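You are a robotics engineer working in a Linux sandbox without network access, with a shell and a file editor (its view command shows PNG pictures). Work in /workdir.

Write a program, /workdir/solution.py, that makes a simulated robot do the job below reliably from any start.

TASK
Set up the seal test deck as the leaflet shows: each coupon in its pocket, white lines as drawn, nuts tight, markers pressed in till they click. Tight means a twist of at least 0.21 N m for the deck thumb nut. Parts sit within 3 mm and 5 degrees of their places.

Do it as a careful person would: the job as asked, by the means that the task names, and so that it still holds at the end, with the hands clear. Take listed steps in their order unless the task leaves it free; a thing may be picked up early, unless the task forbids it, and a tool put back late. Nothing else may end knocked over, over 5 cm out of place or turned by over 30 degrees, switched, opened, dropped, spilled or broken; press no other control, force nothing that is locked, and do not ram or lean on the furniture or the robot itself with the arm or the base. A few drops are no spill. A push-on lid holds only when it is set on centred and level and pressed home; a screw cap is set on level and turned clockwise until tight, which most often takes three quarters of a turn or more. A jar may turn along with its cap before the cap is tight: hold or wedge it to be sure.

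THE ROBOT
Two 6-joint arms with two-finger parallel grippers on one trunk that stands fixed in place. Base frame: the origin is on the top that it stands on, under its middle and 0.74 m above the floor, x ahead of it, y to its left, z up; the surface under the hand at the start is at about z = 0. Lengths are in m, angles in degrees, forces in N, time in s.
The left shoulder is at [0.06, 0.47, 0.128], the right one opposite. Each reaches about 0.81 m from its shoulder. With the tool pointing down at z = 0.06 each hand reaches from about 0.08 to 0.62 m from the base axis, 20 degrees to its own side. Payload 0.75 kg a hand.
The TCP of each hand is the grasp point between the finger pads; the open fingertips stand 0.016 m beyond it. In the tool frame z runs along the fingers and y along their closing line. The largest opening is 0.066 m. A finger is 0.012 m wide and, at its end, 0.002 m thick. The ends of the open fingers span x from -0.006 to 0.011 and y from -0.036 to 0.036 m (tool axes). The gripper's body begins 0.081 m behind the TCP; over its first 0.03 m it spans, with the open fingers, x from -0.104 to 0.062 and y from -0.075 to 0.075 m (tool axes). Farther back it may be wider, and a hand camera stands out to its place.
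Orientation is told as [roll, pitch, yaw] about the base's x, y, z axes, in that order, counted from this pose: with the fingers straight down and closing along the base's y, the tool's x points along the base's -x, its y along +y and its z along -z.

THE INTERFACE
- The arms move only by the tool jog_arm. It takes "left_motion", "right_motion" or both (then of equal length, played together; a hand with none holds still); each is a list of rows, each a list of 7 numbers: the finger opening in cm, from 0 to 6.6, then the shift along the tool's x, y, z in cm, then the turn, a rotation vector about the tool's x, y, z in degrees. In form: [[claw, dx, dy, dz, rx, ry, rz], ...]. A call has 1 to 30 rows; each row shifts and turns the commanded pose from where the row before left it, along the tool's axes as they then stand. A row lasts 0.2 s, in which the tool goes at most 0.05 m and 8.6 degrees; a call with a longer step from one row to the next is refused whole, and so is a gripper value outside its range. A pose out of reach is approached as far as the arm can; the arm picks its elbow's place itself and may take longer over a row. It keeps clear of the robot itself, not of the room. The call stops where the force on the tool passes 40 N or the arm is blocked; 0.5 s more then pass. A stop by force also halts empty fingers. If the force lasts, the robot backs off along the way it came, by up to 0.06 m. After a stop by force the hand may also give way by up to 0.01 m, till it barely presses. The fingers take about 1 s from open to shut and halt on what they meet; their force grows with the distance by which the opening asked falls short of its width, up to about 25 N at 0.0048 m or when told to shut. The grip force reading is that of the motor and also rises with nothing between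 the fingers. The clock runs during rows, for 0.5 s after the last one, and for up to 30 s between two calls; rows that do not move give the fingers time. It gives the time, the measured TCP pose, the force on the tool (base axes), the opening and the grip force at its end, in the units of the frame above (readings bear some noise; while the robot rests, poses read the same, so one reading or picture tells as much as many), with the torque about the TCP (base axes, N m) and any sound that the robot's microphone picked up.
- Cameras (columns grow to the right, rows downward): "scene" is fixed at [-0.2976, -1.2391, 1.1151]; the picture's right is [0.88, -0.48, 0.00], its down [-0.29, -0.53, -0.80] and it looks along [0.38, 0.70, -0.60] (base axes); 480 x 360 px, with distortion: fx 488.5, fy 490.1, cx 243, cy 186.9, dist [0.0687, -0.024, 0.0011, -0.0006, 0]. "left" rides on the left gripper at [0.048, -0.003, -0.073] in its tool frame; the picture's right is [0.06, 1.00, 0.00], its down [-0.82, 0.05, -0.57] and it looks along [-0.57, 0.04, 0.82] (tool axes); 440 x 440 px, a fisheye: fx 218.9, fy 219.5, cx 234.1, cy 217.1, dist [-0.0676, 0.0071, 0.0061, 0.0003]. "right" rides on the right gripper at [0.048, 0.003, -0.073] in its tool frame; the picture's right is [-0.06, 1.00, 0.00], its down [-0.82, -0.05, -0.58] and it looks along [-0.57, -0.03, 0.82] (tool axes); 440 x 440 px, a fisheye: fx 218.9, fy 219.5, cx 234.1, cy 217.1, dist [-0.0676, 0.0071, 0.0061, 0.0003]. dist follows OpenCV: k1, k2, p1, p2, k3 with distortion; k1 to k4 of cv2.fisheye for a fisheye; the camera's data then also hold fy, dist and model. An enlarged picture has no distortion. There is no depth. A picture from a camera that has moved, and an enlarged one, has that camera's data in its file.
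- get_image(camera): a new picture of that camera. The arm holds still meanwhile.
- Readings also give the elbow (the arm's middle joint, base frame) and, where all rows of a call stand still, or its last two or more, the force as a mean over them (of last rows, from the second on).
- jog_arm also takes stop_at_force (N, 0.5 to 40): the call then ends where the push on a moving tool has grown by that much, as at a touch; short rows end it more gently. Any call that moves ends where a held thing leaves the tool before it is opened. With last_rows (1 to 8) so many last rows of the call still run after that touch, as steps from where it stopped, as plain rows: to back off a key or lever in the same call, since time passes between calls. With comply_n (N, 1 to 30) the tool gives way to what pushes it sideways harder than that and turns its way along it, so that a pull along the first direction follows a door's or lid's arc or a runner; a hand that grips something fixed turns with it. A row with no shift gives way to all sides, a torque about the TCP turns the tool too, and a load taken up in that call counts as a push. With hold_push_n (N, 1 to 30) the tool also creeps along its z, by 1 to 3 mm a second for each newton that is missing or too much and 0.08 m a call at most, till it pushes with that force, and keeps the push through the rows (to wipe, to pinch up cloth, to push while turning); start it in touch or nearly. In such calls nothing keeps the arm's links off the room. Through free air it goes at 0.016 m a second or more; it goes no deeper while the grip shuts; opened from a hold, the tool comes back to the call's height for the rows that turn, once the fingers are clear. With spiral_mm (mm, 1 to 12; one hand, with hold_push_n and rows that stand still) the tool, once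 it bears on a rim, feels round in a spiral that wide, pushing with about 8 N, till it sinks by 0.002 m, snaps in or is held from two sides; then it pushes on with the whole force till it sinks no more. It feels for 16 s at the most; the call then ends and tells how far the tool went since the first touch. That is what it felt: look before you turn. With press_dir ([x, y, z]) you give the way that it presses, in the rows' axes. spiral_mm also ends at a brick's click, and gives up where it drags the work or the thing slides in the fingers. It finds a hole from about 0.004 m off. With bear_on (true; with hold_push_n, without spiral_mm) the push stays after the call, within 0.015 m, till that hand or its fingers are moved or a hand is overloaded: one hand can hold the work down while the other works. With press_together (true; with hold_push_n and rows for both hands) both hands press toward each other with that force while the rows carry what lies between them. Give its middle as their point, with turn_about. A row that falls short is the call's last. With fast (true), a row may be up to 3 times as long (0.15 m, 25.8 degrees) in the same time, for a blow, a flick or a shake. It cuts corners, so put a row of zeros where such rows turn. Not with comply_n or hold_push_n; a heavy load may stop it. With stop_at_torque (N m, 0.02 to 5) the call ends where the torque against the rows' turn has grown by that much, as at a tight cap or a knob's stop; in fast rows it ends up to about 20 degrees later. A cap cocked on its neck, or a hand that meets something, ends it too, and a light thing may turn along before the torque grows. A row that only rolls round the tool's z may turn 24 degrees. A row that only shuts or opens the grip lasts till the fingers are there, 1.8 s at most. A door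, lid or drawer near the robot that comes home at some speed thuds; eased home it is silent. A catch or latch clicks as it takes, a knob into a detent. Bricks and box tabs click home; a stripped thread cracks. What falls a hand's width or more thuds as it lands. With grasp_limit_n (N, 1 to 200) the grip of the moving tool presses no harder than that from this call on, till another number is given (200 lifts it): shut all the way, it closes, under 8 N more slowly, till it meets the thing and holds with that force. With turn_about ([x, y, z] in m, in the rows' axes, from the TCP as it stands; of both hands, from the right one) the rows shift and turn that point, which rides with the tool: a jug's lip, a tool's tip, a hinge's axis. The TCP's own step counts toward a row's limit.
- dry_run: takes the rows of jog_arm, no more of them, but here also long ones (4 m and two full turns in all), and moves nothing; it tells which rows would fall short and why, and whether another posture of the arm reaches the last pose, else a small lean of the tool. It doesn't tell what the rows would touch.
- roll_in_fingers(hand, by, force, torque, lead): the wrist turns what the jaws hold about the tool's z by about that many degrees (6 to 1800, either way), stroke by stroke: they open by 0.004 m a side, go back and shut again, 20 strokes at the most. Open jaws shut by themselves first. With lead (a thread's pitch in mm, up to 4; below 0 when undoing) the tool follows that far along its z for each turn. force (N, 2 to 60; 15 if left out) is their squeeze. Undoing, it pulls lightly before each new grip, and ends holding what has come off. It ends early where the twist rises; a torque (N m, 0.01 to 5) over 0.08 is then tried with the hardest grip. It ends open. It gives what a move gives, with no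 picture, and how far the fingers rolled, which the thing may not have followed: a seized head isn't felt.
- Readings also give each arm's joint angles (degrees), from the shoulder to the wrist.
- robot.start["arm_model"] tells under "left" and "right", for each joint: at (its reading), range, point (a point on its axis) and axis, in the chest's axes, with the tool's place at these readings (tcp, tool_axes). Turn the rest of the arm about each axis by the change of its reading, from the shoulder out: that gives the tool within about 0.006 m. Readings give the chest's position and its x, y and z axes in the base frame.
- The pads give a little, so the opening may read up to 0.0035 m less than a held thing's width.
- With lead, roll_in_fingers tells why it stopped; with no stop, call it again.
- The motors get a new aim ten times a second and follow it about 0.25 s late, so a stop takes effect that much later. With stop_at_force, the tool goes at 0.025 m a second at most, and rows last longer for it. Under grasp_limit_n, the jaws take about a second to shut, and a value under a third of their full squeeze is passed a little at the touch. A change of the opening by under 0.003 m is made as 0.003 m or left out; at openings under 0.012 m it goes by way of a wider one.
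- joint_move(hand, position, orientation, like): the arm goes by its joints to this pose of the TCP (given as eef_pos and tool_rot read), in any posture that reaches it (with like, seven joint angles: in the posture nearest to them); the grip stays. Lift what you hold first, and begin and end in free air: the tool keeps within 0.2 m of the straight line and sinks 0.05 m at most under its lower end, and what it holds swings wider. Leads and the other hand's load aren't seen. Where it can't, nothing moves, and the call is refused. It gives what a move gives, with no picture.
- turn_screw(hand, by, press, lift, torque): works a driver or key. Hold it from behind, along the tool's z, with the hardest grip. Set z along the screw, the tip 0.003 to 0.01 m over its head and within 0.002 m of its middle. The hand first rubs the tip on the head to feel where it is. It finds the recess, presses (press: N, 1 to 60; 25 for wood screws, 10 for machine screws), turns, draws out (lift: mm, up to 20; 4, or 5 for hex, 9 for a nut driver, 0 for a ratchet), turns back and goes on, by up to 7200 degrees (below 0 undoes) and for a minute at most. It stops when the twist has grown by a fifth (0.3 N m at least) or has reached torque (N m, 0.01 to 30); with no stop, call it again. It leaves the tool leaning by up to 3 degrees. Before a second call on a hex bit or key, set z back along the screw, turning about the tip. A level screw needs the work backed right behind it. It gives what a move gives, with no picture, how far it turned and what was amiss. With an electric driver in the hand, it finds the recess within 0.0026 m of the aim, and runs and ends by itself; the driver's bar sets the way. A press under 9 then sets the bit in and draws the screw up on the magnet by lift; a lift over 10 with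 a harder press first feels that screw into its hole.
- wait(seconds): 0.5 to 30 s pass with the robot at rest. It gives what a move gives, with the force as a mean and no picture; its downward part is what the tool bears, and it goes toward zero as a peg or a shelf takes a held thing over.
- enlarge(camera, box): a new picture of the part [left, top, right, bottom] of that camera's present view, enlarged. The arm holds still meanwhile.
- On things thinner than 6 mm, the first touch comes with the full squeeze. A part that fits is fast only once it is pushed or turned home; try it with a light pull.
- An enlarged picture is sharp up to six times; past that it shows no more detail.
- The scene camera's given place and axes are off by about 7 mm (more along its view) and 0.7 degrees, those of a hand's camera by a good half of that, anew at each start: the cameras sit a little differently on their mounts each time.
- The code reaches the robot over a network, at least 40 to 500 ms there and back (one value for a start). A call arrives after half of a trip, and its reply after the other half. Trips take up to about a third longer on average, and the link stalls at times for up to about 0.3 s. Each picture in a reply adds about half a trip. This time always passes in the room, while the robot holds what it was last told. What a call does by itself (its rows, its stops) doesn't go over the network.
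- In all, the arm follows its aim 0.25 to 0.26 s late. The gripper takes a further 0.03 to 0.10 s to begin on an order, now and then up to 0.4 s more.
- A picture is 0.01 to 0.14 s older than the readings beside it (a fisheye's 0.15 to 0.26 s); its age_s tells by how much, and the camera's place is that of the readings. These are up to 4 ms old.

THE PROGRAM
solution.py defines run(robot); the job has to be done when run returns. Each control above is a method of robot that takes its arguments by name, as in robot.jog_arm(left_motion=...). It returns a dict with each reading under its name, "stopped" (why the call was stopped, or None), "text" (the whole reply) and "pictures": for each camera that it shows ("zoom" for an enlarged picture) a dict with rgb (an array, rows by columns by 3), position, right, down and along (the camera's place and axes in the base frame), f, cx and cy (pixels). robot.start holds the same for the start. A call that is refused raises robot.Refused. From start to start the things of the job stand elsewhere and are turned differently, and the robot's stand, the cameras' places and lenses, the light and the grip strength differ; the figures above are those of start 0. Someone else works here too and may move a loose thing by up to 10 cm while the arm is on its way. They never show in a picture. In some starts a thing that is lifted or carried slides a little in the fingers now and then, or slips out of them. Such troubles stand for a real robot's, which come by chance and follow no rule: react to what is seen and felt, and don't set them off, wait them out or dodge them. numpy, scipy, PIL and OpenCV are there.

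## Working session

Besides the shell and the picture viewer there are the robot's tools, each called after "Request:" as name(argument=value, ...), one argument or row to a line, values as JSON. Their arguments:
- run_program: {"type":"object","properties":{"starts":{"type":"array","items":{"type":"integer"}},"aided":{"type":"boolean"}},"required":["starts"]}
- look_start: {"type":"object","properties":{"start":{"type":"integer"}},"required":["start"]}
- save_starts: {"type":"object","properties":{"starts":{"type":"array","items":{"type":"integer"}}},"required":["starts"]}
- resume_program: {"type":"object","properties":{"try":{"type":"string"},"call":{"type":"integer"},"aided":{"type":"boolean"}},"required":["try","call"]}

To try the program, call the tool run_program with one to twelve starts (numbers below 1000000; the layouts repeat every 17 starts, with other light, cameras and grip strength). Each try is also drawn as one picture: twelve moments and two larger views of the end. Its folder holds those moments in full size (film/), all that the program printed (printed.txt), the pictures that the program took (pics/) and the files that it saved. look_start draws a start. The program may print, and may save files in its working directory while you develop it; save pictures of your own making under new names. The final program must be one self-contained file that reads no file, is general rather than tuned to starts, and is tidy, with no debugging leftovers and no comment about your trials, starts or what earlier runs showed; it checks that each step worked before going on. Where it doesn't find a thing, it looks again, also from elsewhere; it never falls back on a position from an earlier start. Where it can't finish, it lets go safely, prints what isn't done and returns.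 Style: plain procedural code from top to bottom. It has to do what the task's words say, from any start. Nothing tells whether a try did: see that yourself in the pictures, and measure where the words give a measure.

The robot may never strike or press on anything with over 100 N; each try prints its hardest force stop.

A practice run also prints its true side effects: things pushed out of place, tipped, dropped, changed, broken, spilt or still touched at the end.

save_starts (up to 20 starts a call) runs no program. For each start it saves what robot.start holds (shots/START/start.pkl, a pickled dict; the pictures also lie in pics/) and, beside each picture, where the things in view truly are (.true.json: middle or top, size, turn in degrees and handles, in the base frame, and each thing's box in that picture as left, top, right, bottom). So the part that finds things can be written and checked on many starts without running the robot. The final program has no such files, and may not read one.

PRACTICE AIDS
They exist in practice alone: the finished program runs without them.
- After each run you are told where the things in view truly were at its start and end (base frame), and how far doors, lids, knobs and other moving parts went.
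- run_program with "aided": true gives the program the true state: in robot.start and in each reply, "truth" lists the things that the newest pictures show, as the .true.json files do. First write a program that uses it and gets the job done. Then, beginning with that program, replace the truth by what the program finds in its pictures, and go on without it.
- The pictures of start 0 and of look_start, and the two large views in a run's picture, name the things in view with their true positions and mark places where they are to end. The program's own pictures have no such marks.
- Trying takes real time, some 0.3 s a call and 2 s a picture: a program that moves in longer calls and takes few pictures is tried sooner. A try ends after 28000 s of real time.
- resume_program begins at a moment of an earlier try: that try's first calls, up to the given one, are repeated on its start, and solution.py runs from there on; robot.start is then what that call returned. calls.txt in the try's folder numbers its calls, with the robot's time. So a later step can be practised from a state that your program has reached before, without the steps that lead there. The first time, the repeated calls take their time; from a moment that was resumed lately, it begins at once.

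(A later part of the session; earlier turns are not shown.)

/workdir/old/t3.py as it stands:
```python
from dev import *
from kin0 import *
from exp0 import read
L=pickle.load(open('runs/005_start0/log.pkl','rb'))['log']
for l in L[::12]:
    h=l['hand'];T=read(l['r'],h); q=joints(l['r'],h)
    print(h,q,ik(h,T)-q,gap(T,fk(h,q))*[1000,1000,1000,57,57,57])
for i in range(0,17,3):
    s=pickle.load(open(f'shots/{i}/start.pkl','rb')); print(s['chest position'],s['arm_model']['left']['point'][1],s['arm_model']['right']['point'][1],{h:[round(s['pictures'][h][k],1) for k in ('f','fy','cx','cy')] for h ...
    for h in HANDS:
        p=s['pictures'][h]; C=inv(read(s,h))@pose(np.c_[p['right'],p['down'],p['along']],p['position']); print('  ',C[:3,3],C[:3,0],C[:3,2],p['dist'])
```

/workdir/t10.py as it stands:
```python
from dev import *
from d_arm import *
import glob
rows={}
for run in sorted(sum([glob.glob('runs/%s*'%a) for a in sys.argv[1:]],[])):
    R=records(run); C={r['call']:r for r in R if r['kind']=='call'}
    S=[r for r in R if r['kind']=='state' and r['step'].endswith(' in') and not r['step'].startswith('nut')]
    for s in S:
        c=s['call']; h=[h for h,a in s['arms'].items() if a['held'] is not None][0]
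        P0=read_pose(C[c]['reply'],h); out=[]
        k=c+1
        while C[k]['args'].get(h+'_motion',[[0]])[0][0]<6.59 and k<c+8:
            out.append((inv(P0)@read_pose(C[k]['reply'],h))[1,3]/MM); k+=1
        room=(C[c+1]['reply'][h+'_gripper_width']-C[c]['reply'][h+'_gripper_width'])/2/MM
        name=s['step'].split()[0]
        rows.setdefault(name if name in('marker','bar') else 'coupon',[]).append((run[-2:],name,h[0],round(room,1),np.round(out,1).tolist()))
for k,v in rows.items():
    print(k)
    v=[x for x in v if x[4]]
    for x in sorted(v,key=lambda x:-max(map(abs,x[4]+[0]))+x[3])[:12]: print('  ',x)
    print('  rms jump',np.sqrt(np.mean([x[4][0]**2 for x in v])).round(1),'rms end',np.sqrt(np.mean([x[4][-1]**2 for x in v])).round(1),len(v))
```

Request:
run_program(
  starts=[55,56,57,58,59,60,61,62],
)

```text
start 55: the program ran to its end; ended at 1468 s after 841 calls; force stops 0; side effects: none; picture: runs/027_start55/film.png
truly, at the start (base frame, m): deck plate middle [0.391, -0.006, 0.021], turned -89.0 degrees; ramp coupon middle [0.21, 0.196, 0.024], turned 151.0 degrees; dome coupon middle [0.38, -0.334, 0.026], turned -90.0 degrees; barrel coupon middle [0.36, 0.289, 0.027], turned -90.0 degrees; step coupon middle [0.307, -0.358, 0.027], turned 180.0 degrees; groove coupon middle [0.201, -0.237, 0.018], turned 13.0 degrees; flat coupon middle [0.244, 0.281, 0.023], turned -14.0 degrees; ridge coupon middle [0.409, -0.217, 0.027], turned -175.0 degrees; cone coupon middle [0.525, 0.248, 0.023], turned -79.0 degrees; clamp bar middle [0.37, -0.409, 0.043], turned 0.0 degrees; deck thumb nut middle [0.351, 0.428, 0.014], turned 97.0 degrees; tracking marker middle [0.419, 0.35, 0.016], turned 5.0 degrees; deck thumb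 nut middle [0.54, 0.359, 0.014], turned 45.0 degrees; tracking marker middle [0.319, 0.353, 0.016], turned -18.0 degrees; coupon board middle [0.37, 0.299, 0.011], turned -90.0 degrees; deck leaflet middle [0.61, -0.01, 0.133], turned -91.0 degrees
truly, at the end (base frame, m): deck plate middle [0.391, -0.007, 0.021], turned -89.0 degrees; ramp coupon middle [0.423, 0.081, 0.032], turned -89.0 degrees; dome coupon middle [0.425, 0.024, 0.03], turned -89.0 degrees; barrel coupon middle [0.426, -0.035, 0.031], turned -89.0 degrees; step coupon middle [0.426, -0.093, 0.031], turned 1.0 degrees; groove coupon middle [0.354, 0.08, 0.03], turned -89.0 degrees; flat coupon middle [0.356, 0.022, 0.027], turned 1.0 degrees; ridge coupon middle [0.357, -0.037, 0.031], turned 1.0 degrees; cone coupon middle [0.359, -0.094, 0.031], turned -89.0 degrees; clamp bar middle [0.39, -0.008, 0.047], turned -89.0 degrees; deck thumb nut middle [0.394, -0.149, 0.043], turned -15.0 degrees; tracking marker middle [0.442, 0.137, 0.042], turned 81.0 degrees; deck thumb nut middle [0.388, 0.135, 0.043], turned 95.0 degrees; tracking marker middle [0.34, -0.15, 0.042], turned 140.0 degrees; red hose plug middle [0.316, 0.492, 0.015], turned 0.0 degrees; yellow hose plug middle [0.282, 0.492, 0.015], turned -178.0 degrees

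start 56: the program ran to its end; ended at 1769 s after 850 calls; force stops 0; side effects: none; picture: runs/027_start56/film.png
truly, at the start (base frame, m): deck plate middle [0.399, -0.011, 0.021], turned -85.0 degrees; ramp coupon middle [0.62, 0.323, 0.02], turned 128.0 degrees; dome coupon middle [0.365, -0.343, 0.026], turned -86.0 degrees; barrel coupon middle [0.36, 0.289, 0.027], turned -90.0 degrees; step coupon middle [0.248, -0.284, 0.027], turned -30.0 degrees; groove coupon middle [0.44, -0.353, 0.026], turned 172.0 degrees; flat coupon middle [0.259, 0.431, 0.021], turned 108.0 degrees; ridge coupon middle [0.439, -0.235, 0.027], turned 28.0 degrees; cone coupon middle [0.484, 0.246, 0.027], turned 155.0 degrees; clamp bar middle [0.36, -0.418, 0.043], turned 4.0 degrees; deck thumb nut middle [0.111, 0.304, 0.014], turned -104.0 degrees; tracking marker middle [0.225, 0.192, 0.012], turned 140.0 degrees; deck thumb nut middle [0.206, 0.28, 0.014], turned -39.0 degrees; tracking marker middle [0.347, 0.438, 0.008], turned -119.0 degrees; coupon board middle [0.37, 0.299, 0.011], turned -90.0 degrees; deck leaflet middle [0.605, -0.012, 0.133], turned -90.0 degrees
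truly, at the end (base frame, m): deck plate middle [0.396, -0.011, 0.021], turned -85.0 degrees; ramp coupon middle [0.422, 0.079, 0.032], turned -85.0 degrees; dome coupon middle [0.427, 0.021, 0.03], turned 95.0 degrees; barrel coupon middle [0.432, -0.037, 0.031], turned -85.0 degrees; step coupon middle [0.438, -0.095, 0.031], turned 5.0 degrees; groove coupon middle [0.355, 0.073, 0.03], turned 95.0 degrees; flat coupon middle [0.36, 0.016, 0.027], turned -175.0 degrees; ridge coupon middle [0.365, -0.043, 0.031], turned -175.0 degrees; cone coupon middle [0.37, -0.1, 0.031], turned -175.0 degrees; clamp bar middle [0.396, -0.012, 0.047], turned -85.0 degrees; deck thumb nut middle [0.409, -0.152, 0.043], turned -157.0 degrees; tracking marker middle [0.438, 0.135, 0.042], turned -95.0 degrees; deck thumb nut middle [0.384, 0.131, 0.043], turned 142.0 degrees; tracking marker middle [0.355, -0.157, 0.042], turned -102.0 degrees; yellow hose plug middle [0.282, 0.492, 0.015], turned -178.0 degrees; red hose plug middle [0.316, 0.492, 0.015], turned 0.0 degrees

start 57: the program ran to its end; ended at 1206 s after 757 calls; force stops 0; side effects: none; picture: runs/027_start57/film.png
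truly, at the start (base frame, m): deck plate middle [0.385, -0.06, 0.021], turned -92.0 degrees; ramp coupon middle [0.216, 0.311, 0.024], turned 5.0 degrees; dome coupon middle [0.38, -0.384, 0.026], turned -90.0 degrees; barrel coupon middle [0.36, 0.239, 0.027], turned -90.0 degrees; step coupon middle [0.429, -0.278, 0.027], turned 140.0 degrees; groove coupon middle [0.469, -0.393, 0.026], turned 66.0 degrees; flat coupon middle [0.306, 0.378, 0.021], turned 59.0 degrees; ridge coupon middle [0.252, -0.379, 0.027], turned 68.0 degrees; cone coupon middle [0.523, 0.349, 0.023], turned -83.0 degrees; clamp bar middle [0.37, -0.459, 0.043], turned 0.0 degrees; deck thumb nut middle [0.243, 0.233, 0.022], turned 84.0 degrees; tracking marker middle [0.395, 0.18, 0.016], turned -26.0 degrees; deck thumb nut middle [0.187, 0.118, 0.014], turned -46.0 degrees; tracking marker middle [0.531, 0.228, 0.008], turned -17.0 degrees; coupon board middle [0.37, 0.249, 0.011], turned -90.0 degrees; red hose plug middle [0.354, 0.442, 0.015], turned -180.0 degrees
truly, at the end (base frame, m): deck plate middle [0.385, -0.06, 0.021], turned -92.0 degrees; ramp coupon middle [0.421, 0.026, 0.032], turned -92.0 degrees; dome coupon middle [0.419, -0.032, 0.03], turned 178.0 degrees; barrel coupon middle [0.417, -0.089, 0.031], turned -92.0 degrees; step coupon middle [0.415, -0.148, 0.031], turned -2.0 degrees; groove coupon middle [0.354, 0.028, 0.03], turned -92.0 degrees; flat coupon middle [0.352, -0.03, 0.027], turned -92.0 degrees; ridge coupon middle [0.349, -0.088, 0.031], turned 178.0 degrees; cone coupon middle [0.347, -0.146, 0.031], turned -2.0 degrees; clamp bar middle [0.384, -0.06, 0.047], turned -92.0 degrees; deck thumb nut middle [0.39, 0.082, 0.043], turned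 -126.0 degrees; tracking marker middle [0.444, 0.08, 0.042], turned 80.0 degrees; deck thumb nut middle [0.379, -0.202, 0.043], turned -120.0 degrees; tracking marker middle [0.325, -0.2, 0.042], turned 136.0 degrees; red hose plug middle [0.316, 0.442, 0.015], turned 0.0 degrees; yellow hose plug middle [0.282, 0.442, 0.015], turned -178.0 degrees

start 58: the program ran to its end; ended at 1293 s after 730 calls; force stops 0; side effects: none; picture: runs/027_start58/film.png
truly, at the start (base frame, m): deck plate middle [0.39, 0.038, 0.021], turned -90.0 degrees; ramp coupon middle [0.483, 0.423, 0.028], turned -23.0 degrees; dome coupon middle [0.38, -0.284, 0.026], turned -90.0 degrees; barrel coupon middle [0.36, 0.339, 0.027], turned -90.0 degrees; step coupon middle [0.196, -0.188, 0.019], turned -50.0 degrees; groove coupon middle [0.334, -0.213, 0.026], turned -47.0 degrees; flat coupon middle [0.466, 0.347, 0.023], turned 111.0 degrees; ridge coupon middle [0.457, -0.175, 0.027], turned -58.0 degrees; cone coupon middle [0.27, 0.185, 0.019], turned 3.0 degrees; clamp bar middle [0.4, -0.366, 0.043], turned 168.0 degrees; deck thumb nut middle [0.323, 0.235, 0.022], turned -94.0 degrees; tracking marker middle [0.433, 0.492, 0.008], turned 106.0 degrees; deck thumb nut middle [0.162, 0.223, 0.014], turned -158.0 degrees; tracking marker middle [0.405, 0.236, 0.015], turned -134.0 degrees; coupon board middle [0.37, 0.349, 0.011], turned -90.0 degrees; clamp board middle [0.37, -0.274, 0.008], turned -90.0 degrees
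truly, at the end (base frame, m): deck plate middle [0.389, 0.038, 0.021], turned -90.0 degrees; ramp coupon middle [0.422, 0.126, 0.032], turned -90.0 degrees; dome coupon middle [0.423, 0.067, 0.03], turned 180.0 degrees; barrel coupon middle [0.422, 0.01, 0.031], turned -90.0 degrees; step coupon middle [0.423, -0.049, 0.031], turned 0.0 degrees; groove coupon middle [0.354, 0.125, 0.03], turned 90.0 degrees; flat coupon middle [0.355, 0.067, 0.027], turned -90.0 degrees; ridge coupon middle [0.355, 0.009, 0.031], turned -180.0 degrees; cone coupon middle [0.355, -0.048, 0.031], turned -180.0 degrees; clamp bar middle [0.388, 0.038, 0.047], turned 90.0 degrees; deck thumb nut middle [0.389, -0.104, 0.043], turned 2.0 degrees; tracking marker middle [0.442, 0.181, 0.042], turned 80.0 degrees; deck thumb nut middle [0.388, 0.18, 0.043], turned 85.0 degrees; tracking marker middle [0.335, -0.104, 0.042], turned 164.0 degrees; teal t-shirt middle [0.353, -0.537, 0.036], its own corners (two of the hem, then the upper outer ends) [[0.358, -0.616, 0.005], [0.349, -0.544, 0.005], [0.451, -0.488, 0.005], [0.276, -0.592, 0.005]], the middle of its top edge [0.376, -0.453, 0.009], 20% lying open; soft goods tote middle [0.362, -0.54, 0.045], turned -90.0 degrees

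start 59: the program ran to its end; ended at 1325 s after 742 calls; force stops 0; side effects: none; picture: runs/027_start59/film.png
truly, at the start (base frame, m): deck plate middle [0.41, -0.015, 0.021], turned -89.0 degrees; ramp coupon middle [0.632, 0.286, 0.02], turned 133.0 degrees; dome coupon middle [0.362, -0.34, 0.026], turned -87.0 degrees; barrel coupon middle [0.36, 0.289, 0.027], turned -90.0 degrees; step coupon middle [0.437, -0.257, 0.027], turned -132.0 degrees; groove coupon middle [0.194, -0.27, 0.022], turned -29.0 degrees; flat coupon middle [0.327, 0.366, 0.023], turned -62.0 degrees; ridge coupon middle [0.455, -0.331, 0.027], turned -16.0 degrees; cone coupon middle [0.438, 0.36, 0.027], turned 153.0 degrees; clamp bar middle [0.356, -0.415, 0.043], turned 3.0 degrees; deck thumb nut middle [0.164, 0.365, 0.014], turned 70.0 degrees; tracking marker middle [0.562, 0.406, 0.011], turned -9.0 degrees; deck thumb nut middle [0.203, 0.202, 0.014], turned -54.0 degrees; tracking marker middle [0.25, 0.366, 0.016], turned 179.0 degrees; coupon board middle [0.37, 0.299, 0.011], turned -90.0 degrees; deck leaflet middle [0.614, 0.002, 0.133], turned -90.0 degrees
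truly, at the end (base frame, m): deck plate middle [0.409, -0.016, 0.021], turned -89.0 degrees; ramp coupon middle [0.442, 0.072, 0.032], turned -89.0 degrees; dome coupon middle [0.443, 0.013, 0.03], turned 91.0 degrees; barrel coupon middle [0.444, -0.044, 0.031], turned -89.0 degrees; step coupon middle [0.444, -0.103, 0.031], turned 1.0 degrees; groove coupon middle [0.374, 0.07, 0.03], turned -89.0 degrees; flat coupon middle [0.375, 0.013, 0.027], turned -89.0 degrees; ridge coupon middle [0.376, -0.045, 0.031], turned -179.0 degrees; cone coupon middle [0.377, -0.103, 0.031], turned -179.0 degrees; clamp bar middle [0.41, -0.016, 0.047], turned -89.0 degrees; deck thumb nut middle [0.411, -0.158, 0.043], turned -177.0 degrees; tracking marker middle [0.462, 0.127, 0.042], turned -173.0 degrees; deck thumb nut middle [0.408, 0.126, 0.043], turned 77.0 degrees; tracking marker middle [0.357, -0.158, 0.042], turned -118.0 degrees; yellow hose plug middle [0.305, 0.49, 0.015], turned 175.0 degrees; yellow hose plug middle [0.343, 0.486, 0.015], turned 176.0 degrees

start 60: the program ran to its end; ended at 1624 s after 945 calls; force stops 0; side effects: none; picture: runs/027_start60/film.png
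truly, at the start (base frame, m): deck plate middle [0.388, -0.012, 0.021], turned -89.0 degrees; ramp coupon middle [0.438, 0.405, 0.028], turned -137.0 degrees; dome coupon middle [0.377, -0.324, 0.026], turned -90.0 degrees; barrel coupon middle [0.338, 0.283, 0.027], turned -91.0 degrees; step coupon middle [0.422, -0.222, 0.027], turned 105.0 degrees; groove coupon middle [0.301, -0.226, 0.026], turned -55.0 degrees; flat coupon middle [0.34, 0.363, 0.023], turned -91.0 degrees; ridge coupon middle [0.08, -0.177, 0.019], turned -144.0 degrees; cone coupon middle [0.433, 0.227, 0.027], turned 103.0 degrees; clamp bar middle [0.367, -0.399, 0.043], turned 0.0 degrees; deck thumb nut middle [0.232, 0.284, 0.022], turned -56.0 degrees; tracking marker middle [0.273, 0.389, 0.016], turned -142.0 degrees; deck thumb nut middle [0.204, 0.4, 0.012], turned -85.0 degrees; tracking marker middle [0.487, 0.284, 0.013], turned -46.0 degrees; coupon board middle [0.348, 0.293, 0.011], turned -91.0 degrees; red hose plug middle [0.354, 0.492, 0.015], turned -180.0 degrees
truly, at the end (base frame, m): deck plate middle [0.388, -0.012, 0.021], turned -89.0 degrees; ramp coupon middle [0.421, 0.076, 0.032], turned -89.0 degrees; dome coupon middle [0.421, 0.018, 0.03], turned -89.0 degrees; barrel coupon middle [0.422, -0.04, 0.031], turned -89.0 degrees; step coupon middle [0.423, -0.099, 0.031], turned 1.0 degrees; groove coupon middle [0.353, 0.074, 0.03], turned 91.0 degrees; flat coupon middle [0.354, 0.017, 0.027], turned -179.0 degrees; ridge coupon middle [0.354, -0.042, 0.031], turned -179.0 degrees; cone coupon middle [0.355, -0.099, 0.031], turned -179.0 degrees; clamp bar middle [0.388, -0.011, 0.047], turned -89.0 degrees; deck thumb nut middle [0.387, 0.13, 0.043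], turned -126.0 degrees; tracking marker middle [0.336, -0.154, 0.042], turned 140.0 degrees; deck thumb nut middle [0.39, -0.154, 0.043], turned 19.0 degrees; tracking marker middle [0.441, 0.131, 0.042], turned 57.0 degrees; red hose plug middle [0.316, 0.492, 0.015], turned 0.0 degrees; yellow hose plug middle [0.282, 0.492, 0.015], turned -178.0 degrees

start 61: the program ran to its end; ended at 2801 s after 1307 calls; force stops 0; side effects: none; picture: runs/027_start61/film.png
truly, at the start (base frame, m): deck plate middle [0.39, 0.088, 0.021], turned -90.0 degrees; ramp coupon middle [0.243, 0.366, 0.028], turned 177.0 degrees; dome coupon middle [0.38, -0.234, 0.026], turned -90.0 degrees; barrel coupon middle [0.36, 0.389, 0.027], turned -90.0 degrees; step coupon middle [0.373, -0.148, 0.027], turned -45.0 degrees; groove coupon middle [0.207, -0.203, 0.018], turned -32.0 degrees; flat coupon middle [0.26, 0.256, 0.019], turned -9.0 degrees; ridge coupon middle [0.457, -0.14, 0.027], turned -115.0 degrees; cone coupon middle [0.479, 0.385, 0.027], turned -11.0 degrees; clamp bar middle [0.266, -0.36, 0.031], turned -180.0 degrees; deck thumb nut middle [0.402, 0.534, 0.014], turned -177.0 degrees; tracking marker middle [0.358, 0.464, 0.016], turned -131.0 degrees; deck thumb nut middle [0.587, 0.457, 0.014], turned 154.0 degrees; tracking marker middle [0.208, 0.266, 0.008], turned 91.0 degrees; coupon board middle [0.37, 0.399, 0.011], turned -90.0 degrees; clamp board middle [0.37, -0.224, 0.008], turned -90.0 degrees
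truly, at the end (base frame, m): deck plate middle [0.389, 0.087, 0.021], turned -91.0 degrees; ramp coupon middle [0.423, 0.174, 0.032], turned -91.0 degrees; dome coupon middle [0.423, 0.116, 0.03], turned -1.0 degrees; barrel coupon middle [0.422, 0.058, 0.031], turned 89.0 degrees; step coupon middle [0.421, 0.0, 0.031], turned -1.0 degrees; groove coupon middle [0.355, 0.174, 0.03], turned -91.0 degrees; flat coupon middle [0.355, 0.116, 0.027], turned 0.0 degrees; ridge coupon middle [0.355, 0.058, 0.031], turned -1.0 degrees; cone coupon middle [0.354, 0.0, 0.031], turned 179.0 degrees; clamp bar middle [0.388, 0.086, 0.047], turned -91.0 degrees; deck thumb nut middle [0.387, -0.055, 0.043], turned 66.0 degrees; tracking marker middle [0.444, 0.228, 0.042], turned 77.0 degrees; deck thumb nut middle [0.39, 0.229, 0.043], turned 25.0 degrees; tracking marker middle [0.097, 0.076, 0.008], turned -117.0 degrees; teal t-shirt middle [0.353, -0.487, 0.036], its own corners (two of the hem, then the upper outer ends) [[0.357, -0.567, 0.005], [0.349, -0.494, 0.005], [0.451, -0.438, 0.005], [0.276, -0.542, 0.005]], the middle of its top edge [0.376, -0.403, 0.009], 20% lying open; soft goods tote middle [0.362, -0.49, 0.045], turned -90.0 degrees
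Not done: the marker is not in its place.

start 62: the program ran to its end; ended at 1823 s after 961 calls; force stops 0; side effects: none; picture: runs/027_start62/film.png
truly, at the start (base frame, m): deck plate middle [0.376, -0.013, 0.021], turned -89.0 degrees; ramp coupon middle [0.499, 0.395, 0.028], turned -83.0 degrees; dome coupon middle [0.38, -0.334, 0.026], turned -90.0 degrees; barrel coupon middle [0.36, 0.289, 0.027], turned -90.0 degrees; step coupon middle [0.467, -0.327, 0.027], turned 151.0 degrees; groove coupon middle [0.299, -0.228, 0.026], turned -160.0 degrees; flat coupon middle [0.36, 0.369, 0.023], turned -90.0 degrees; ridge coupon middle [0.45, -0.222, 0.027], turned 75.0 degrees; cone coupon middle [0.487, 0.302, 0.027], turned -117.0 degrees; clamp bar middle [0.37, -0.409, 0.043], turned 0.0 degrees; deck thumb nut middle [0.416, 0.325, 0.022], turned -127.0 degrees; tracking marker middle [0.206, 0.425, 0.008], turned -165.0 degrees; deck thumb nut middle [0.376, 0.435, 0.014], turned 63.0 degrees; tracking marker middle [0.282, 0.258, 0.016], turned 51.0 degrees; teal t-shirt middle [0.353, -0.587, 0.036], its own corners (two of the hem, then the upper outer ends) [[0.357, -0.667, 0.005], [0.349, -0.594, 0.005], [0.451, -0.538, 0.005], [0.276, -0.642, 0.005]], the middle of its top edge [0.376, -0.503, 0.009], 20% lying open; soft goods tote middle [0.362, -0.59, 0.045], turned -90.0 degrees
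truly, at the end (base frame, m): deck plate middle [0.375, -0.014, 0.021], turned -89.0 degrees; ramp coupon middle [0.409, 0.074, 0.032], turned -89.0 degrees; dome coupon middle [0.409, 0.015, 0.03], turned 91.0 degrees; barrel coupon middle [0.409, -0.042, 0.031], turned 91.0 degrees; step coupon middle [0.41, -0.1, 0.031], turned 1.0 degrees; groove coupon middle [0.34, 0.073, 0.03], turned -90.0 degrees; flat coupon middle [0.341, 0.015, 0.027], turned -89.0 degrees; ridge coupon middle [0.341, -0.044, 0.031], turned 1.0 degrees; cone coupon middle [0.343, -0.101, 0.031], turned 91.0 degrees; clamp bar middle [0.376, -0.014, 0.047], turned -89.0 degrees; deck thumb nut middle [0.374, 0.128, 0.043], turned 96.0 degrees; tracking marker middle [0.428, 0.129, 0.042], turned 88.0 degrees; deck thumb nut middle [0.377, -0.156, 0.043], turned -35.0 degrees; tracking marker middle [0.323, -0.156, 0.042], turned 142.0 degrees; yellow hose plug middle [0.282, 0.492, 0.015], turned -179.0 degrees; red hose plug middle [0.316, 0.492, 0.015], turned -1.0 degrees
```

```bash
cd /workdir && export OMP_NUM_THREADS=1 OPENBLAS_NUM_THREADS=1; python3 sm.py 027; python3 t10.py 027 | grep -A4 -E "^[a-z]|rms" | grep -v "^--" | head -40
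```

```text
027_start55 |ramp:L11 spiral@92 (-2.7 0.6 2.6) |dome:R17 spiral@127 (2.1 1.5 4.6) |barr:L20 INSP1.10/65@141 |barr:L20 (0.2 0.5 0.2) |step:R1 (0.4 0.6 1.9) |flat:L1 (0.6 0.8 0.2) |groo:R21 spiral@252 spiral@261 spiral@274 |groo:R20 spiral@305 (-0.1 0.9 2.6) |ridg:R1 (0.5 0.7 0.5) |cone:L21 spiral@370 (0.4 0.6 0.3) |bar:R10 spiral@408 HOLD0.67/4/9@413 spiral@427 (0.6 1.2 0.1) |nut:L11 r96 7r r126 t29 t27 t28 t35 |nut:L>9 |nut:R1 r189 7r r198 t31 t37 t30 t32 |mark:L44 spiral@776 p12 *snap* p16 |mark:L>12 |mark:R37 *snap* spiral@835 wall 2171 
027_start56 |ramp:L9 (-0.5 0.7 1.4) |dome:R20 spiral@125 (-1.3 0.7 4.6) |barr:L19 spiral@153 (-5.9 0.4 2.2) |step:R0 (0.3 0.4 0.6) |flat:L11 (1.0 0.7 0.5) |groo:R20 (0.4 1.0 2.4) |ridg:R0 (0.6 0.7 0.5) |cone:L28 (1.0 0.4 0.6) |bar:R10 HOLD0.72/7/1@319 spiral@334 (1.2 1.2 0.1) |nut:L2 STOP LEFT STOPPED IN ROW 6 (LEFT HAND): @354 LOST NUT [0.388 0.122 0.084] 0.0@355 FIND@404 |nut:L4 r101 7r r123 t30 t30 t33 t33 |nut:L>22 |nut:R0 spiral@586 r194 7r r210 t33 t41 t37 t44 |mark:L25 *thud* STOP LEFT STOPPED IN ROW 7 (LEFT HAND): @721 LOST MARKER [0.234 0.179 0.126] 0.0@721 FIND@770 |mark:L37 p12 *snap* p16 |mark:L>13 |mark:R36 p12 *snap* p16 wall 2210 
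027_start57 |ramp:L14 spiral@95 (1.0 1.2 1.9) |dome:R2 (-0.4 1.1 3.9) |barr:L30 (0.2 1.2 2.5) |step:R0 spiral@179 (0.9 1.0 0.6) |flat:L5 spiral@207 (0.5 0.8 2.2) |groo:R10 (1.0 0.6 1.3) |ridg:R0 (0.2 0.8 0.3) |cone:L>3 HOLD0.64/0/17@285 STOP LEFT NONE ["LEFT HAND OUT OF REACH,@286 STOP LEFT NONE ["LEFT HAND OUT OF REACH,@289 |cone:R6 STOP LEFT NONE ["LEFT HAND OUT OF REACH,@291 (-2.7 1.0 1.3) |bar:R2 (0.8 1.2 0.1) |nut:L1 r96 7r r141 t28 t28 t27 t30 |nut:L>8 |nut:R0 spiral@558 r188 7r r35 t38 t32 t33 t32 |mark:L30 p12 *snap* p16 |mark:L>10 |mark:R36 *snap* spiral@752 wall 1897 
027_start58 |ramp:L1 (-1.7 0.8 3.1) |dome:R29 spiral@124 (-2.1 0.3 0.7) |barr:L9 (-0.4 0.4 1.2) |step:R1 (-0.0 0.7 0.4) |flat:L2 spiral@212 (-0.2 0.4 1.4) |groo:R30 spiral@240 (-5.5 0.8 2.6) |ridg:R1 (0.1 0.6 0.8) |cone:L10 (0.4 1.0 3.7) |bar:R20 (0.3 0.9 0.1) |nut:L2 r90 7r r136 t20 t36 t27 t31 |nut:L>11 |nut:R0 spiral@520 r181 7r r47 t24 t31 t29 t33 |mark:L33 p12 *snap* p16 |mark:L>17 |mark:R37 p12 *snap* p16 wall 1855 
027_start59 |ramp:L11 (-0.3 0.7 0.3) |dome:R18 (-1.3 0.5 3.8) |barr:L29 (-3.1 0.1 0.9) |step:R1 (0.2 0.8 0.2) |flat:L2 (1.0 0.7 0.6) |groo:R13 (-3.1 0.8 3.4) |ridg:R1 (-0.9 0.3 0.8) |cone:L30 spiral@273 (0.6 0.6 0.5) |bar:R11 u (0.5 0.6 0.1) |nut:L2 r97 7r r206 t22 t31 t24 t27 |nut:L>25 |nut:R0 r190 7r r42 t19 t20 t24 t21 t24 t22 t26 t25 |mark:L32 *snap* spiral@685 |mark:L>11 |mark:R31 HOLD0.56/6/0@731 p12 *snap* p16 wall 2005 
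027_start60 |ramp:L0 (-0.5 0.6 1.4) |dome:R10 spiral@122 (-2.2 0.7 2.1) |barr:L20 (-4.1 0.6 1.0) |step:R1 HOLD0.62/10/1@170 spiral@176 (0.9 1.1 0.9) |flat:L2 (1.0 0.6 0.5) |groo:R20 HOLD0.66/8/2@228 (-4.8 0.5 2.8) |ridg:R50 *thud* STOP RIGHT STOPPED IN ROW 8 (RIGHT HAND)@256 LOST RIDGE [ 0.077 -0.184  0.232] 0.0@256 FIND@306 |ridg:R50 INSP0.73/11@331 (11.1 2.3 4.7) (1.2 0.8 1.5) |cone:L20 spiral@355 HOLD0.74/2/7@359 (1.3 0.8 0.6) |bar:R2 u (0.9 0.4 0.2) |nut:L3 r99 7r r127 t21 t24 t21 t21 t23 t23 t25 t25 |nut:L>17 INSP0.94/14@612 |nut:L>5 |nut:L>42 |nut:R1 spiral@688 r186 7r r46 t22 t23 t26 t21 t25 t25 t21 t22 |mark:L44 p12 *snap* p16 |mark:L>11 |mark:R36 p12 *snap* p16 wall 2359 
027_start61 |ramp:L1 (-3.2 0.6 2.1) |dome:R>1 |dome:L1 spiral@151 (-2.4 0.2 1.0) |barr:L0 (-2.6 0.4 1.5) |step:R20 HOLD0.65/4/0@208 spiral@218 (0.9 0.6 1.0) |flat:L12 INSP1.20/54@229 |flat:L1 (1.0 0.6 0.4) |groo:R>1 |groo:L0 STOP LEFT STOPPED IN ROW 6 (LEFT HAND): @292 LOST GROOVE [0.364 0.171 0.067] 0.0@294 FIND@343 |groo:L1 spiral@366 (0.1 0.3 0.8) |ridg:R20 (-2.4 0.3 1.6) |cone:L1 spiral@424 (-3.1 0.4 2.1) |bar:R23 u (1.4 0.9 1.3) |nut:L0 spiral@495 r87 r r61 t06 r r r r r r r62 t27 t23 t24 t22 t18 t20 t24 t26 |nut:L>6 |nut:R1 r181 7r r56 t22 t20 t23 t20 t21 t23 t21 t19 |mark:L35 p12 *snap* p16 |mark:L34 NO WAY@993 |mark:L>12 |mark:R37 *thud* STOP RIGHT STOPPED IN ROW 8 (RIGHT HAND)@1027 LOST MARKER [0.201 0.022 0.243] 0.0@1027 FIND@1077 FIND@1123 FIND@1169 FIND@1215 FIND@1261 FIND@1307 wall 3099 Not done: the marker is not in its place.
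027_start62 |ramp:L0 (-0.6 0.4 0.7) |dome:R8 (-0.9 0.7 3.3) |barr:L20 spiral@157 (-6.2 0.8 1.7) |step:R2 spiral@195 (0.1 0.2 2.4) |flat:L2 (0.9 0.6 0.1) |groo:R19 HOLD0.72/5/0@245 spiral@251 (-0.7 1.1 3.1) |ridg:R0 (0.5 0.7 0.2) |cone:L20 spiral@314 (0.8 0.5 0.4) |bar:R1 u (0.4 0.8 0.2) |nut:L1 spiral@385 r97 7r r139 t24 t26 t24 t25 t27 t27 t25 t27 |nut:L>11 *thud* STOP LEFT STOPPED IN ROW 9 (LEFT HAND): @586 LOST NUT [0.368 0.439 0.273] 0.0@586 FIND@635 |nut:L>35 STOP LEFT STOPPED IN ROW 6 (LEFT HAND): @644 LOST NUT [0.407 0.445 0.043] 0.0@644 FIND@693 |nut:L>35 |nut:R1 spiral@741 r188 7r r37 t27 t25 t24 t29 t26 t30 |mark:L32 p12 *snap* p16 |mark:L>13 HOLD0.68/4/1@922 |mark:R37 *snap* spiral@954 wall 2368 
coupon
   ('55', 'groove', 'r', 5.8, [0.8, 0.9, 0.6, -9.2])
   ('60', 'cone', 'l', 6.0, [1.0, 7.8])
   ('57', 'barrel', 'l', 6.0, [-0.6, 7.7])
   ('55', 'dome', 'r', 6.1, [-5.2, -6.3, -6.5, -6.3, -3.3])
  rms jump 1.6 rms end 3.1 64
bar
   ('59', 'bar', 'r', 9.0, [-0.4, 0.8, -4.4])
   ('55', 'bar', 'r', 9.1, [-0.0, 2.7])
   ('57', 'bar', 'r', 9.0, [-0.3, 1.2])
   ('58', 'bar', 'r', 9.0, [-0.8, 0.9])
  rms jump 0.4 rms end 2.1 7
marker
   ('59', 'marker', 'l', 5.9, [-0.0, -1.2, -0.5, 6.3])
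   ('55', 'marker', 'r', 9.6, [0.6, 5.0])
   ('57', 'marker', 'l', 11.6, [0.0, -6.4])
   ('61', 'marker', 'l', 11.5, [-0.2, -6.1])
  rms jump 0.8 rms end 4.0 15
```

```bash
cd /workdir && W=220 ./lg 027_start61 990 1310; grep -n "'u'\|\" u\|' u" sm.py
```

```text
[992 2001s p148] === marker left final 9.1 lean 34 grasp 11
[993 2001s p148] no way
[993 2001s p148] === marker left relay 9.1 lean 12 grasp 17
[997 2015s p150] inspect marker 1.0 ([0.9, 1.5, -0.8], 'turned 0.6 tilt 86.5')
[1002 2026s p150] at grasp [-0.4 -0.8 0.3] [0.9 0.3 1.1] 0.04
[1003 2028s p150] shut 0.0126
[1008 2043s p152] hold 0.69 [-0.4 0.2 -0.3] [-0. 0.9 -0. ] w 0.0126 [(0.65), (0.65), (0.65), (0.64), (0.65), (0.65), (0.65)]
[1010 2049s p152] set down [-1.3 0.5 1.1] [0.7 0.6 7.8]
[1013 2056s p152] === marker right final 3.7 lean 37 grasp 25
[1019 2073s p154] inspect marker 0.95 ([-1.5, -0.3, 0.6], 'turned 0.2 tilt 86.5')
[1024 2084s p154] at grasp [-0.6 -0.2 0.7] [0.3 1.6 0.8] 0.04
[1025 2086s p154] shut 0.0126
[1026 2088s p154] line up marker 1.4
[1027 2090s p154] > jog_arm ['heard: thud', 'stopped in row 8 (right hand): the held thing left the tool; the commanded pose is now the measured one']
[1027 2090s p154] stop right stopped in row 8 (right hand): the held thing left the tool; the commanded pose is now the measured one ['heard: thud', 'stopped in row 8 (right hand): the held thing left the tool; the comma
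[1027 2090s p154] LOST marker [0.201 0.022 0.243] 0.0
[1077 2218s p176] find marker [([78.0, 89.0, 6.0], 87, (0.71)), ([508.0, -390.0, -2.0], 4, (0.36))]
[1123 2335s p198] find marker [([78.0, 90.0, 5.0], 84, (0.63)), ([226.0, -659.0, 6.0], 83, (0.37))]
[1169 2451s p220] find marker [([78.0, 92.0, 5.0], 85, (0.55)), ([479.0, -654.0, 8.0], 83, (0.36))]
[1215 2568s p242] find marker [([77.0, 89.0, 6.0], 87, (0.69)), ([124.0, 424.0, 6.0], 86, (0.36))]
[1261 2684s p264] find marker [([78.0, 90.0, 5.0], 84, (0.61)), ([124.0, 426.0, 6.0], 88, (0.35))]
[1307 2800s p286] find marker [([77.0, 91.0, 5.0], 85, (0.54)), ([509.0, -637.0, -0.0], 4, (0.31))]
[1307 2800s p286] wall 3099.508020877838
12:        elif b.startswith('line up'): o.append('u')
29:    print(d.split('/')[-1],' '.join(o).replace(' u ',' ').replace(' r r r r r r r ',' 7r ').replace(' t0.',' t').replace('| ','|'),open(d+'/printed.txt').read()[:400].strip())
```

View /workdir/runs/027_start61/film.png

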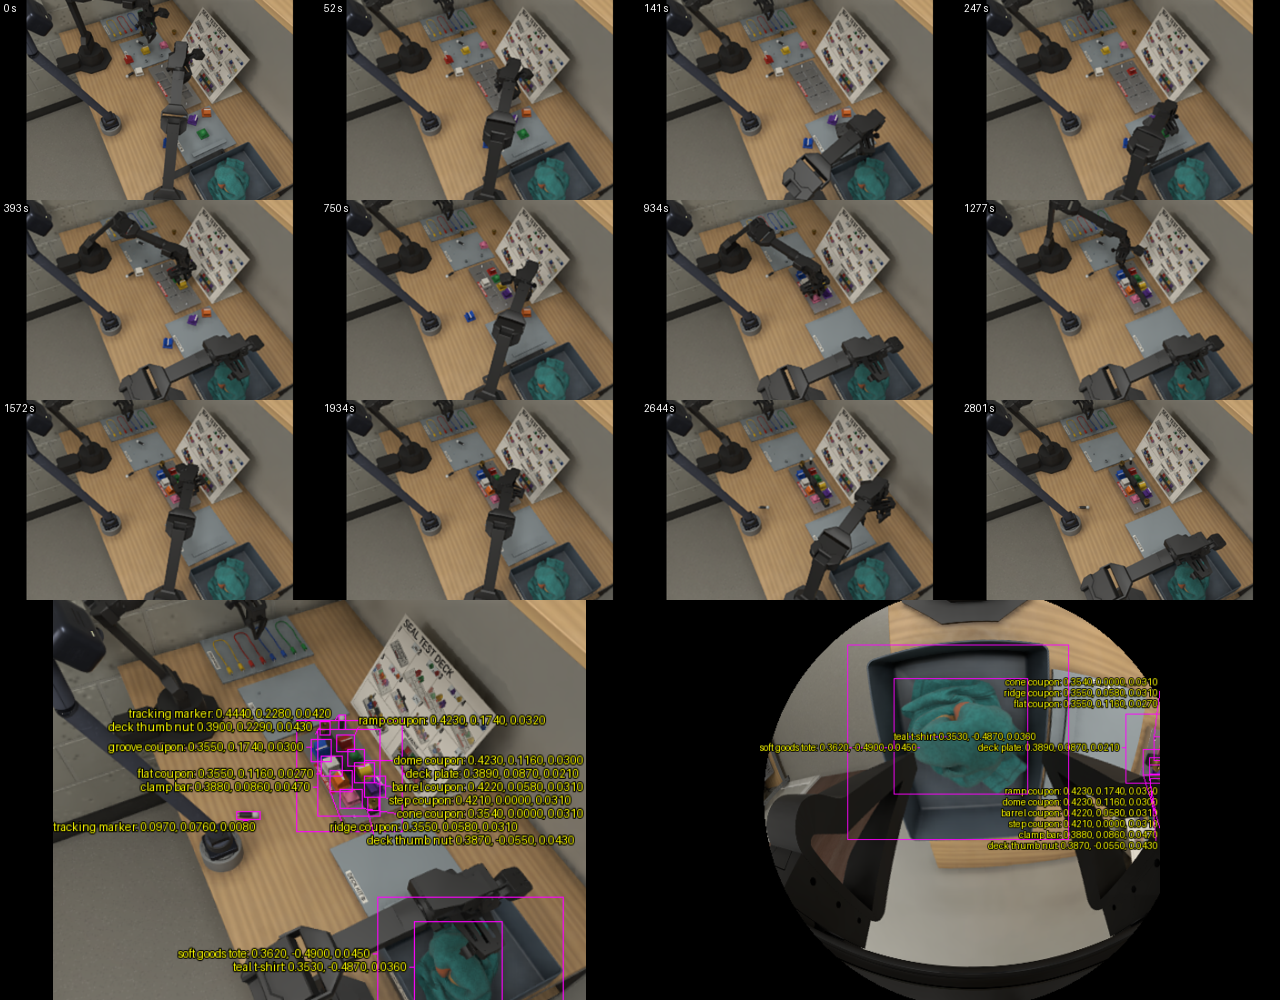

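```bash
cd /workdir && export OMP_NUM_THREADS=1 OPENBLAS_NUM_THREADS=1 && cat q1.py | head -60; echo ------; cat q2.py | head -60; ls -la dry*.pkl; grep -l "dry_run" runs/*/solution.py | head -5; cat t3.py
```

```text
from dev import *
from k_fit import *
run='runs/019_start36'
w,A=state_at(run,660); arm=A['left']
part=w['parts'][arm['held']['part']]; arm['held'].update(part=part,model=part['model']); m=part['model']
P={r['id']:r for r in records(run) if r['kind']=='pic'}
own=pics_in(run,3,4,A)[::-1]; side=pics_in(run,5,6,A)[::-1]
arm['q']=P[3]['q']; arm['width']=P[3]['width']; A['right']['q']=P[5]['q']
RING=shape([], [ring(r, z, EZ, x, y) for x, y in MARKER_HOLES for r, z in ((5.5, DECK_TOP), (4.5, 17))], 1.0)
def rep(word,D):
    T=load_pose(arm); G=D@goal_pose(*MARKER_HOLES[0],11)
    print(word,'pin',np.round((T[:3,3]-G[:3,3])*1000,1),'ball',np.round((apply(T,EZ*0.0485)-apply(G,EZ*0.0485))*1000,1))
for p in side: mask_hand(p,tool(arm),arm['width'])
D=measure_deck(w,arm,own); E=measure_deck(w,A['right'],side); rep('pick',D)
for nm,X,pp in (('own',D,own),('side',E,side)):
    Y,s,_=fit(RING,X,pp[:1],(5,3,1.5),belief(1.5,0.02)); print(nm,'ring',np.round(gap(X,Y)[:3]*1000,1),round(s,2))
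    if nm=='own': D=Y
    else: E=Y
side=[dict(p,T=D@inv(E)@p['T']) for p in side]
T0=load_pose(arm); hand=tool(arm); axes = np.kron(np.eye(2), hand[:3, :3]); prior = axes @ belief((3, 0.3, 3), (0.5, 5, 0.5)) @ axes.T
for name,pp,widths in (('own',own,(5,3,2,1.5)),('side',side,(10,7,5,3,2)),('both',own+side,(10,7,5,3,2)),('both',own+side,(14,10,7,5,3,2,1.5))):
    crops=cropped(m,apply(T0,m['middle']),pp)
    T,s,_=fit(m,T0,crops,widths,prior); arm['held']['in_tool']=inv(hand)@T; rep(name+' %.2f'%s,D)
ims=[overlay(dict(p,rgb=(p['rgb']*(0.5+0.5*p['free'][...,None])).astype(np.uint8)),[(m,T),(RING,D)],700/max(p['free'].shape)) for p in (own[0],side[0])]
mont(ims,2,'v/a.png',1,['a','b'])
------
"""marker model parameters from close-ups"""
from data import *
from i_survey import *
from t1 import D
REF=pickle.load(open('ref.pkl','rb'))
S=[]
for run in RUNS:
    d=D[run]
    for (t,recs),ref in zip(d['close'],REF[run]):
        if ref[0]!='marker' or len(recs)<2: continue
        wide=repose(load(run,recs[0],False),d['arms']); z=load(run,recs[1]); z['T']=wide['T']@inv(recs[0]['T'])@recs[1]['T']
        S.append((z,ref[1],t))
print(len(S))
P0=dict(rb=9.5,zb=48.5,r=7,z0=7,z1=35,rn=3.3,zn=42,rp=4,rt=3,zt=1.5)
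def mk(p): return shape([lathe([(p['r'],p['z0']),(p['r'],p['z1']),(p['rn'],p['zn'])],n=48),lathe([(p['rt'],0),(p['rp'],p['zt']),(p['rp'],p['z0'])],n=32),lathe(arc(p['rb'],58-p['rb'],-89,89,25),n=48)],(),1.0,kind='marker')
def ev(p,Ts):
    m=mk(p); out=[fit(m,T,[z],(2,1.5,1),belief(4,4)) for (z,_,_),T in zip(S,Ts)]
    return np.mean([o[1] for o in out]),[o[0] for o in out]
Ts=[fit(MODELS['marker'],T,[z],(5,3,2),belief(4,4))[0] for z,T,_ in S]
best,Ts=ev(P0,Ts); p=dict(P0)
def rep(Ts):
    e=np.array([np.r_[(apply(T,EZ*0.029)-t['centre'])@unit(T[:3,3]-z['T'][:3,3])*1000,angle(T[:3,2],EZ)-t['tilt'],np.linalg.norm(T[:3,3]-z['T'][:3,3])*1000] for (z,_,t),T in zip(S,Ts)])
    print('along,tilt,dist',np.median(e,0),e.std(0))
print(best); rep(Ts)
for step in (0.3,0.15):
  for k in ('rb','r','z0','z1','rn','rp','rt','zt'):
    for s in (1,-1):
        while True:
            q=dict(p); q[k]+=s*step*(3 if k in('z1','zt') else 1); sc,T2=ev(q,Ts)
            if sc>best+0.0005: best,p,Ts=sc,q,T2
            else: break
  print(round(best,3),{k:round(v,2) for k,v in p.items()}); rep(Ts)
-rw-r--r-- 1 agent agent 518009 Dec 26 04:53 dry.pkl
-rw-r--r-- 1 agent agent 766290 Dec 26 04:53 dryS.pkl
runs/004_start0/solution.py
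runs/007_start17/solution.py
runs/007_start25/solution.py
runs/008_start25/solution.py
runs/009_start18/solution.py
from data import *
from h_plan import *
D=pickle.load(open('data.pkl','rb')); FO=pickle.load(open('found.pkl','rb')); REF=pickle.load(open('ref.pkl','rb'))
def world_of(run):
    world,out=FO[run]; world=dict(world); parts=[]
    src=[(r[0],r[1]) for r in REF[run]]
    if len(src)<13: src=[(n,T) for n,T,s in out]
    for n,T in src:
        if n=='bar': T=[o[1] for o in out if o[0]=='bar'][0]
        parts.append(dict(name=n,model=MODELS[n],T=T,done=False,doubts=0))
    world['parts']=parts
    for a in D[run]['arms'].values(): a['q']=ik(a,parking(a))
    return world,D[run]['arms']
def one(run):
    world,arms=world_of(run); o=[]; t0=time.time()
    for n,g in STEPS:
        goal=world['deck']@g
        part=min([p for p in world['parts'] if p['name']==n and not p['done']],key=lambda p:np.linalg.norm(p['T'][:3,3]-goal[:3,3])); w=n[:4]+':'
        for k in range(4):
            m=plan(world,arms,part,goal)
            if m is None: w+='NONE'; break
            P=m['T']@m['grasp']['in_part']
            w+='%s%d'%(m['arm']['hand'][0].upper(),angle(P[:3,2],-EZ))+('(%.1f/%.1f)'%(m['pick'],m['cost']) if m['cost']>4 and k==0 else '')
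            part['T']=m['target']
            if m['final']: break
        part['T']=goal; part['done']=True; o.append(w)
    print(run[-2:],' '.join(o),'%.0fs'%(time.time()-t0),flush=True)
if __name__=='__main__':
    from multiprocessing import Pool
    runs=[r for r in RUNS if len(sys.argv)<2 or r[-2:] in sys.argv[1:]]
    with Pool(2) as p: p.map(one,runs,1)
```

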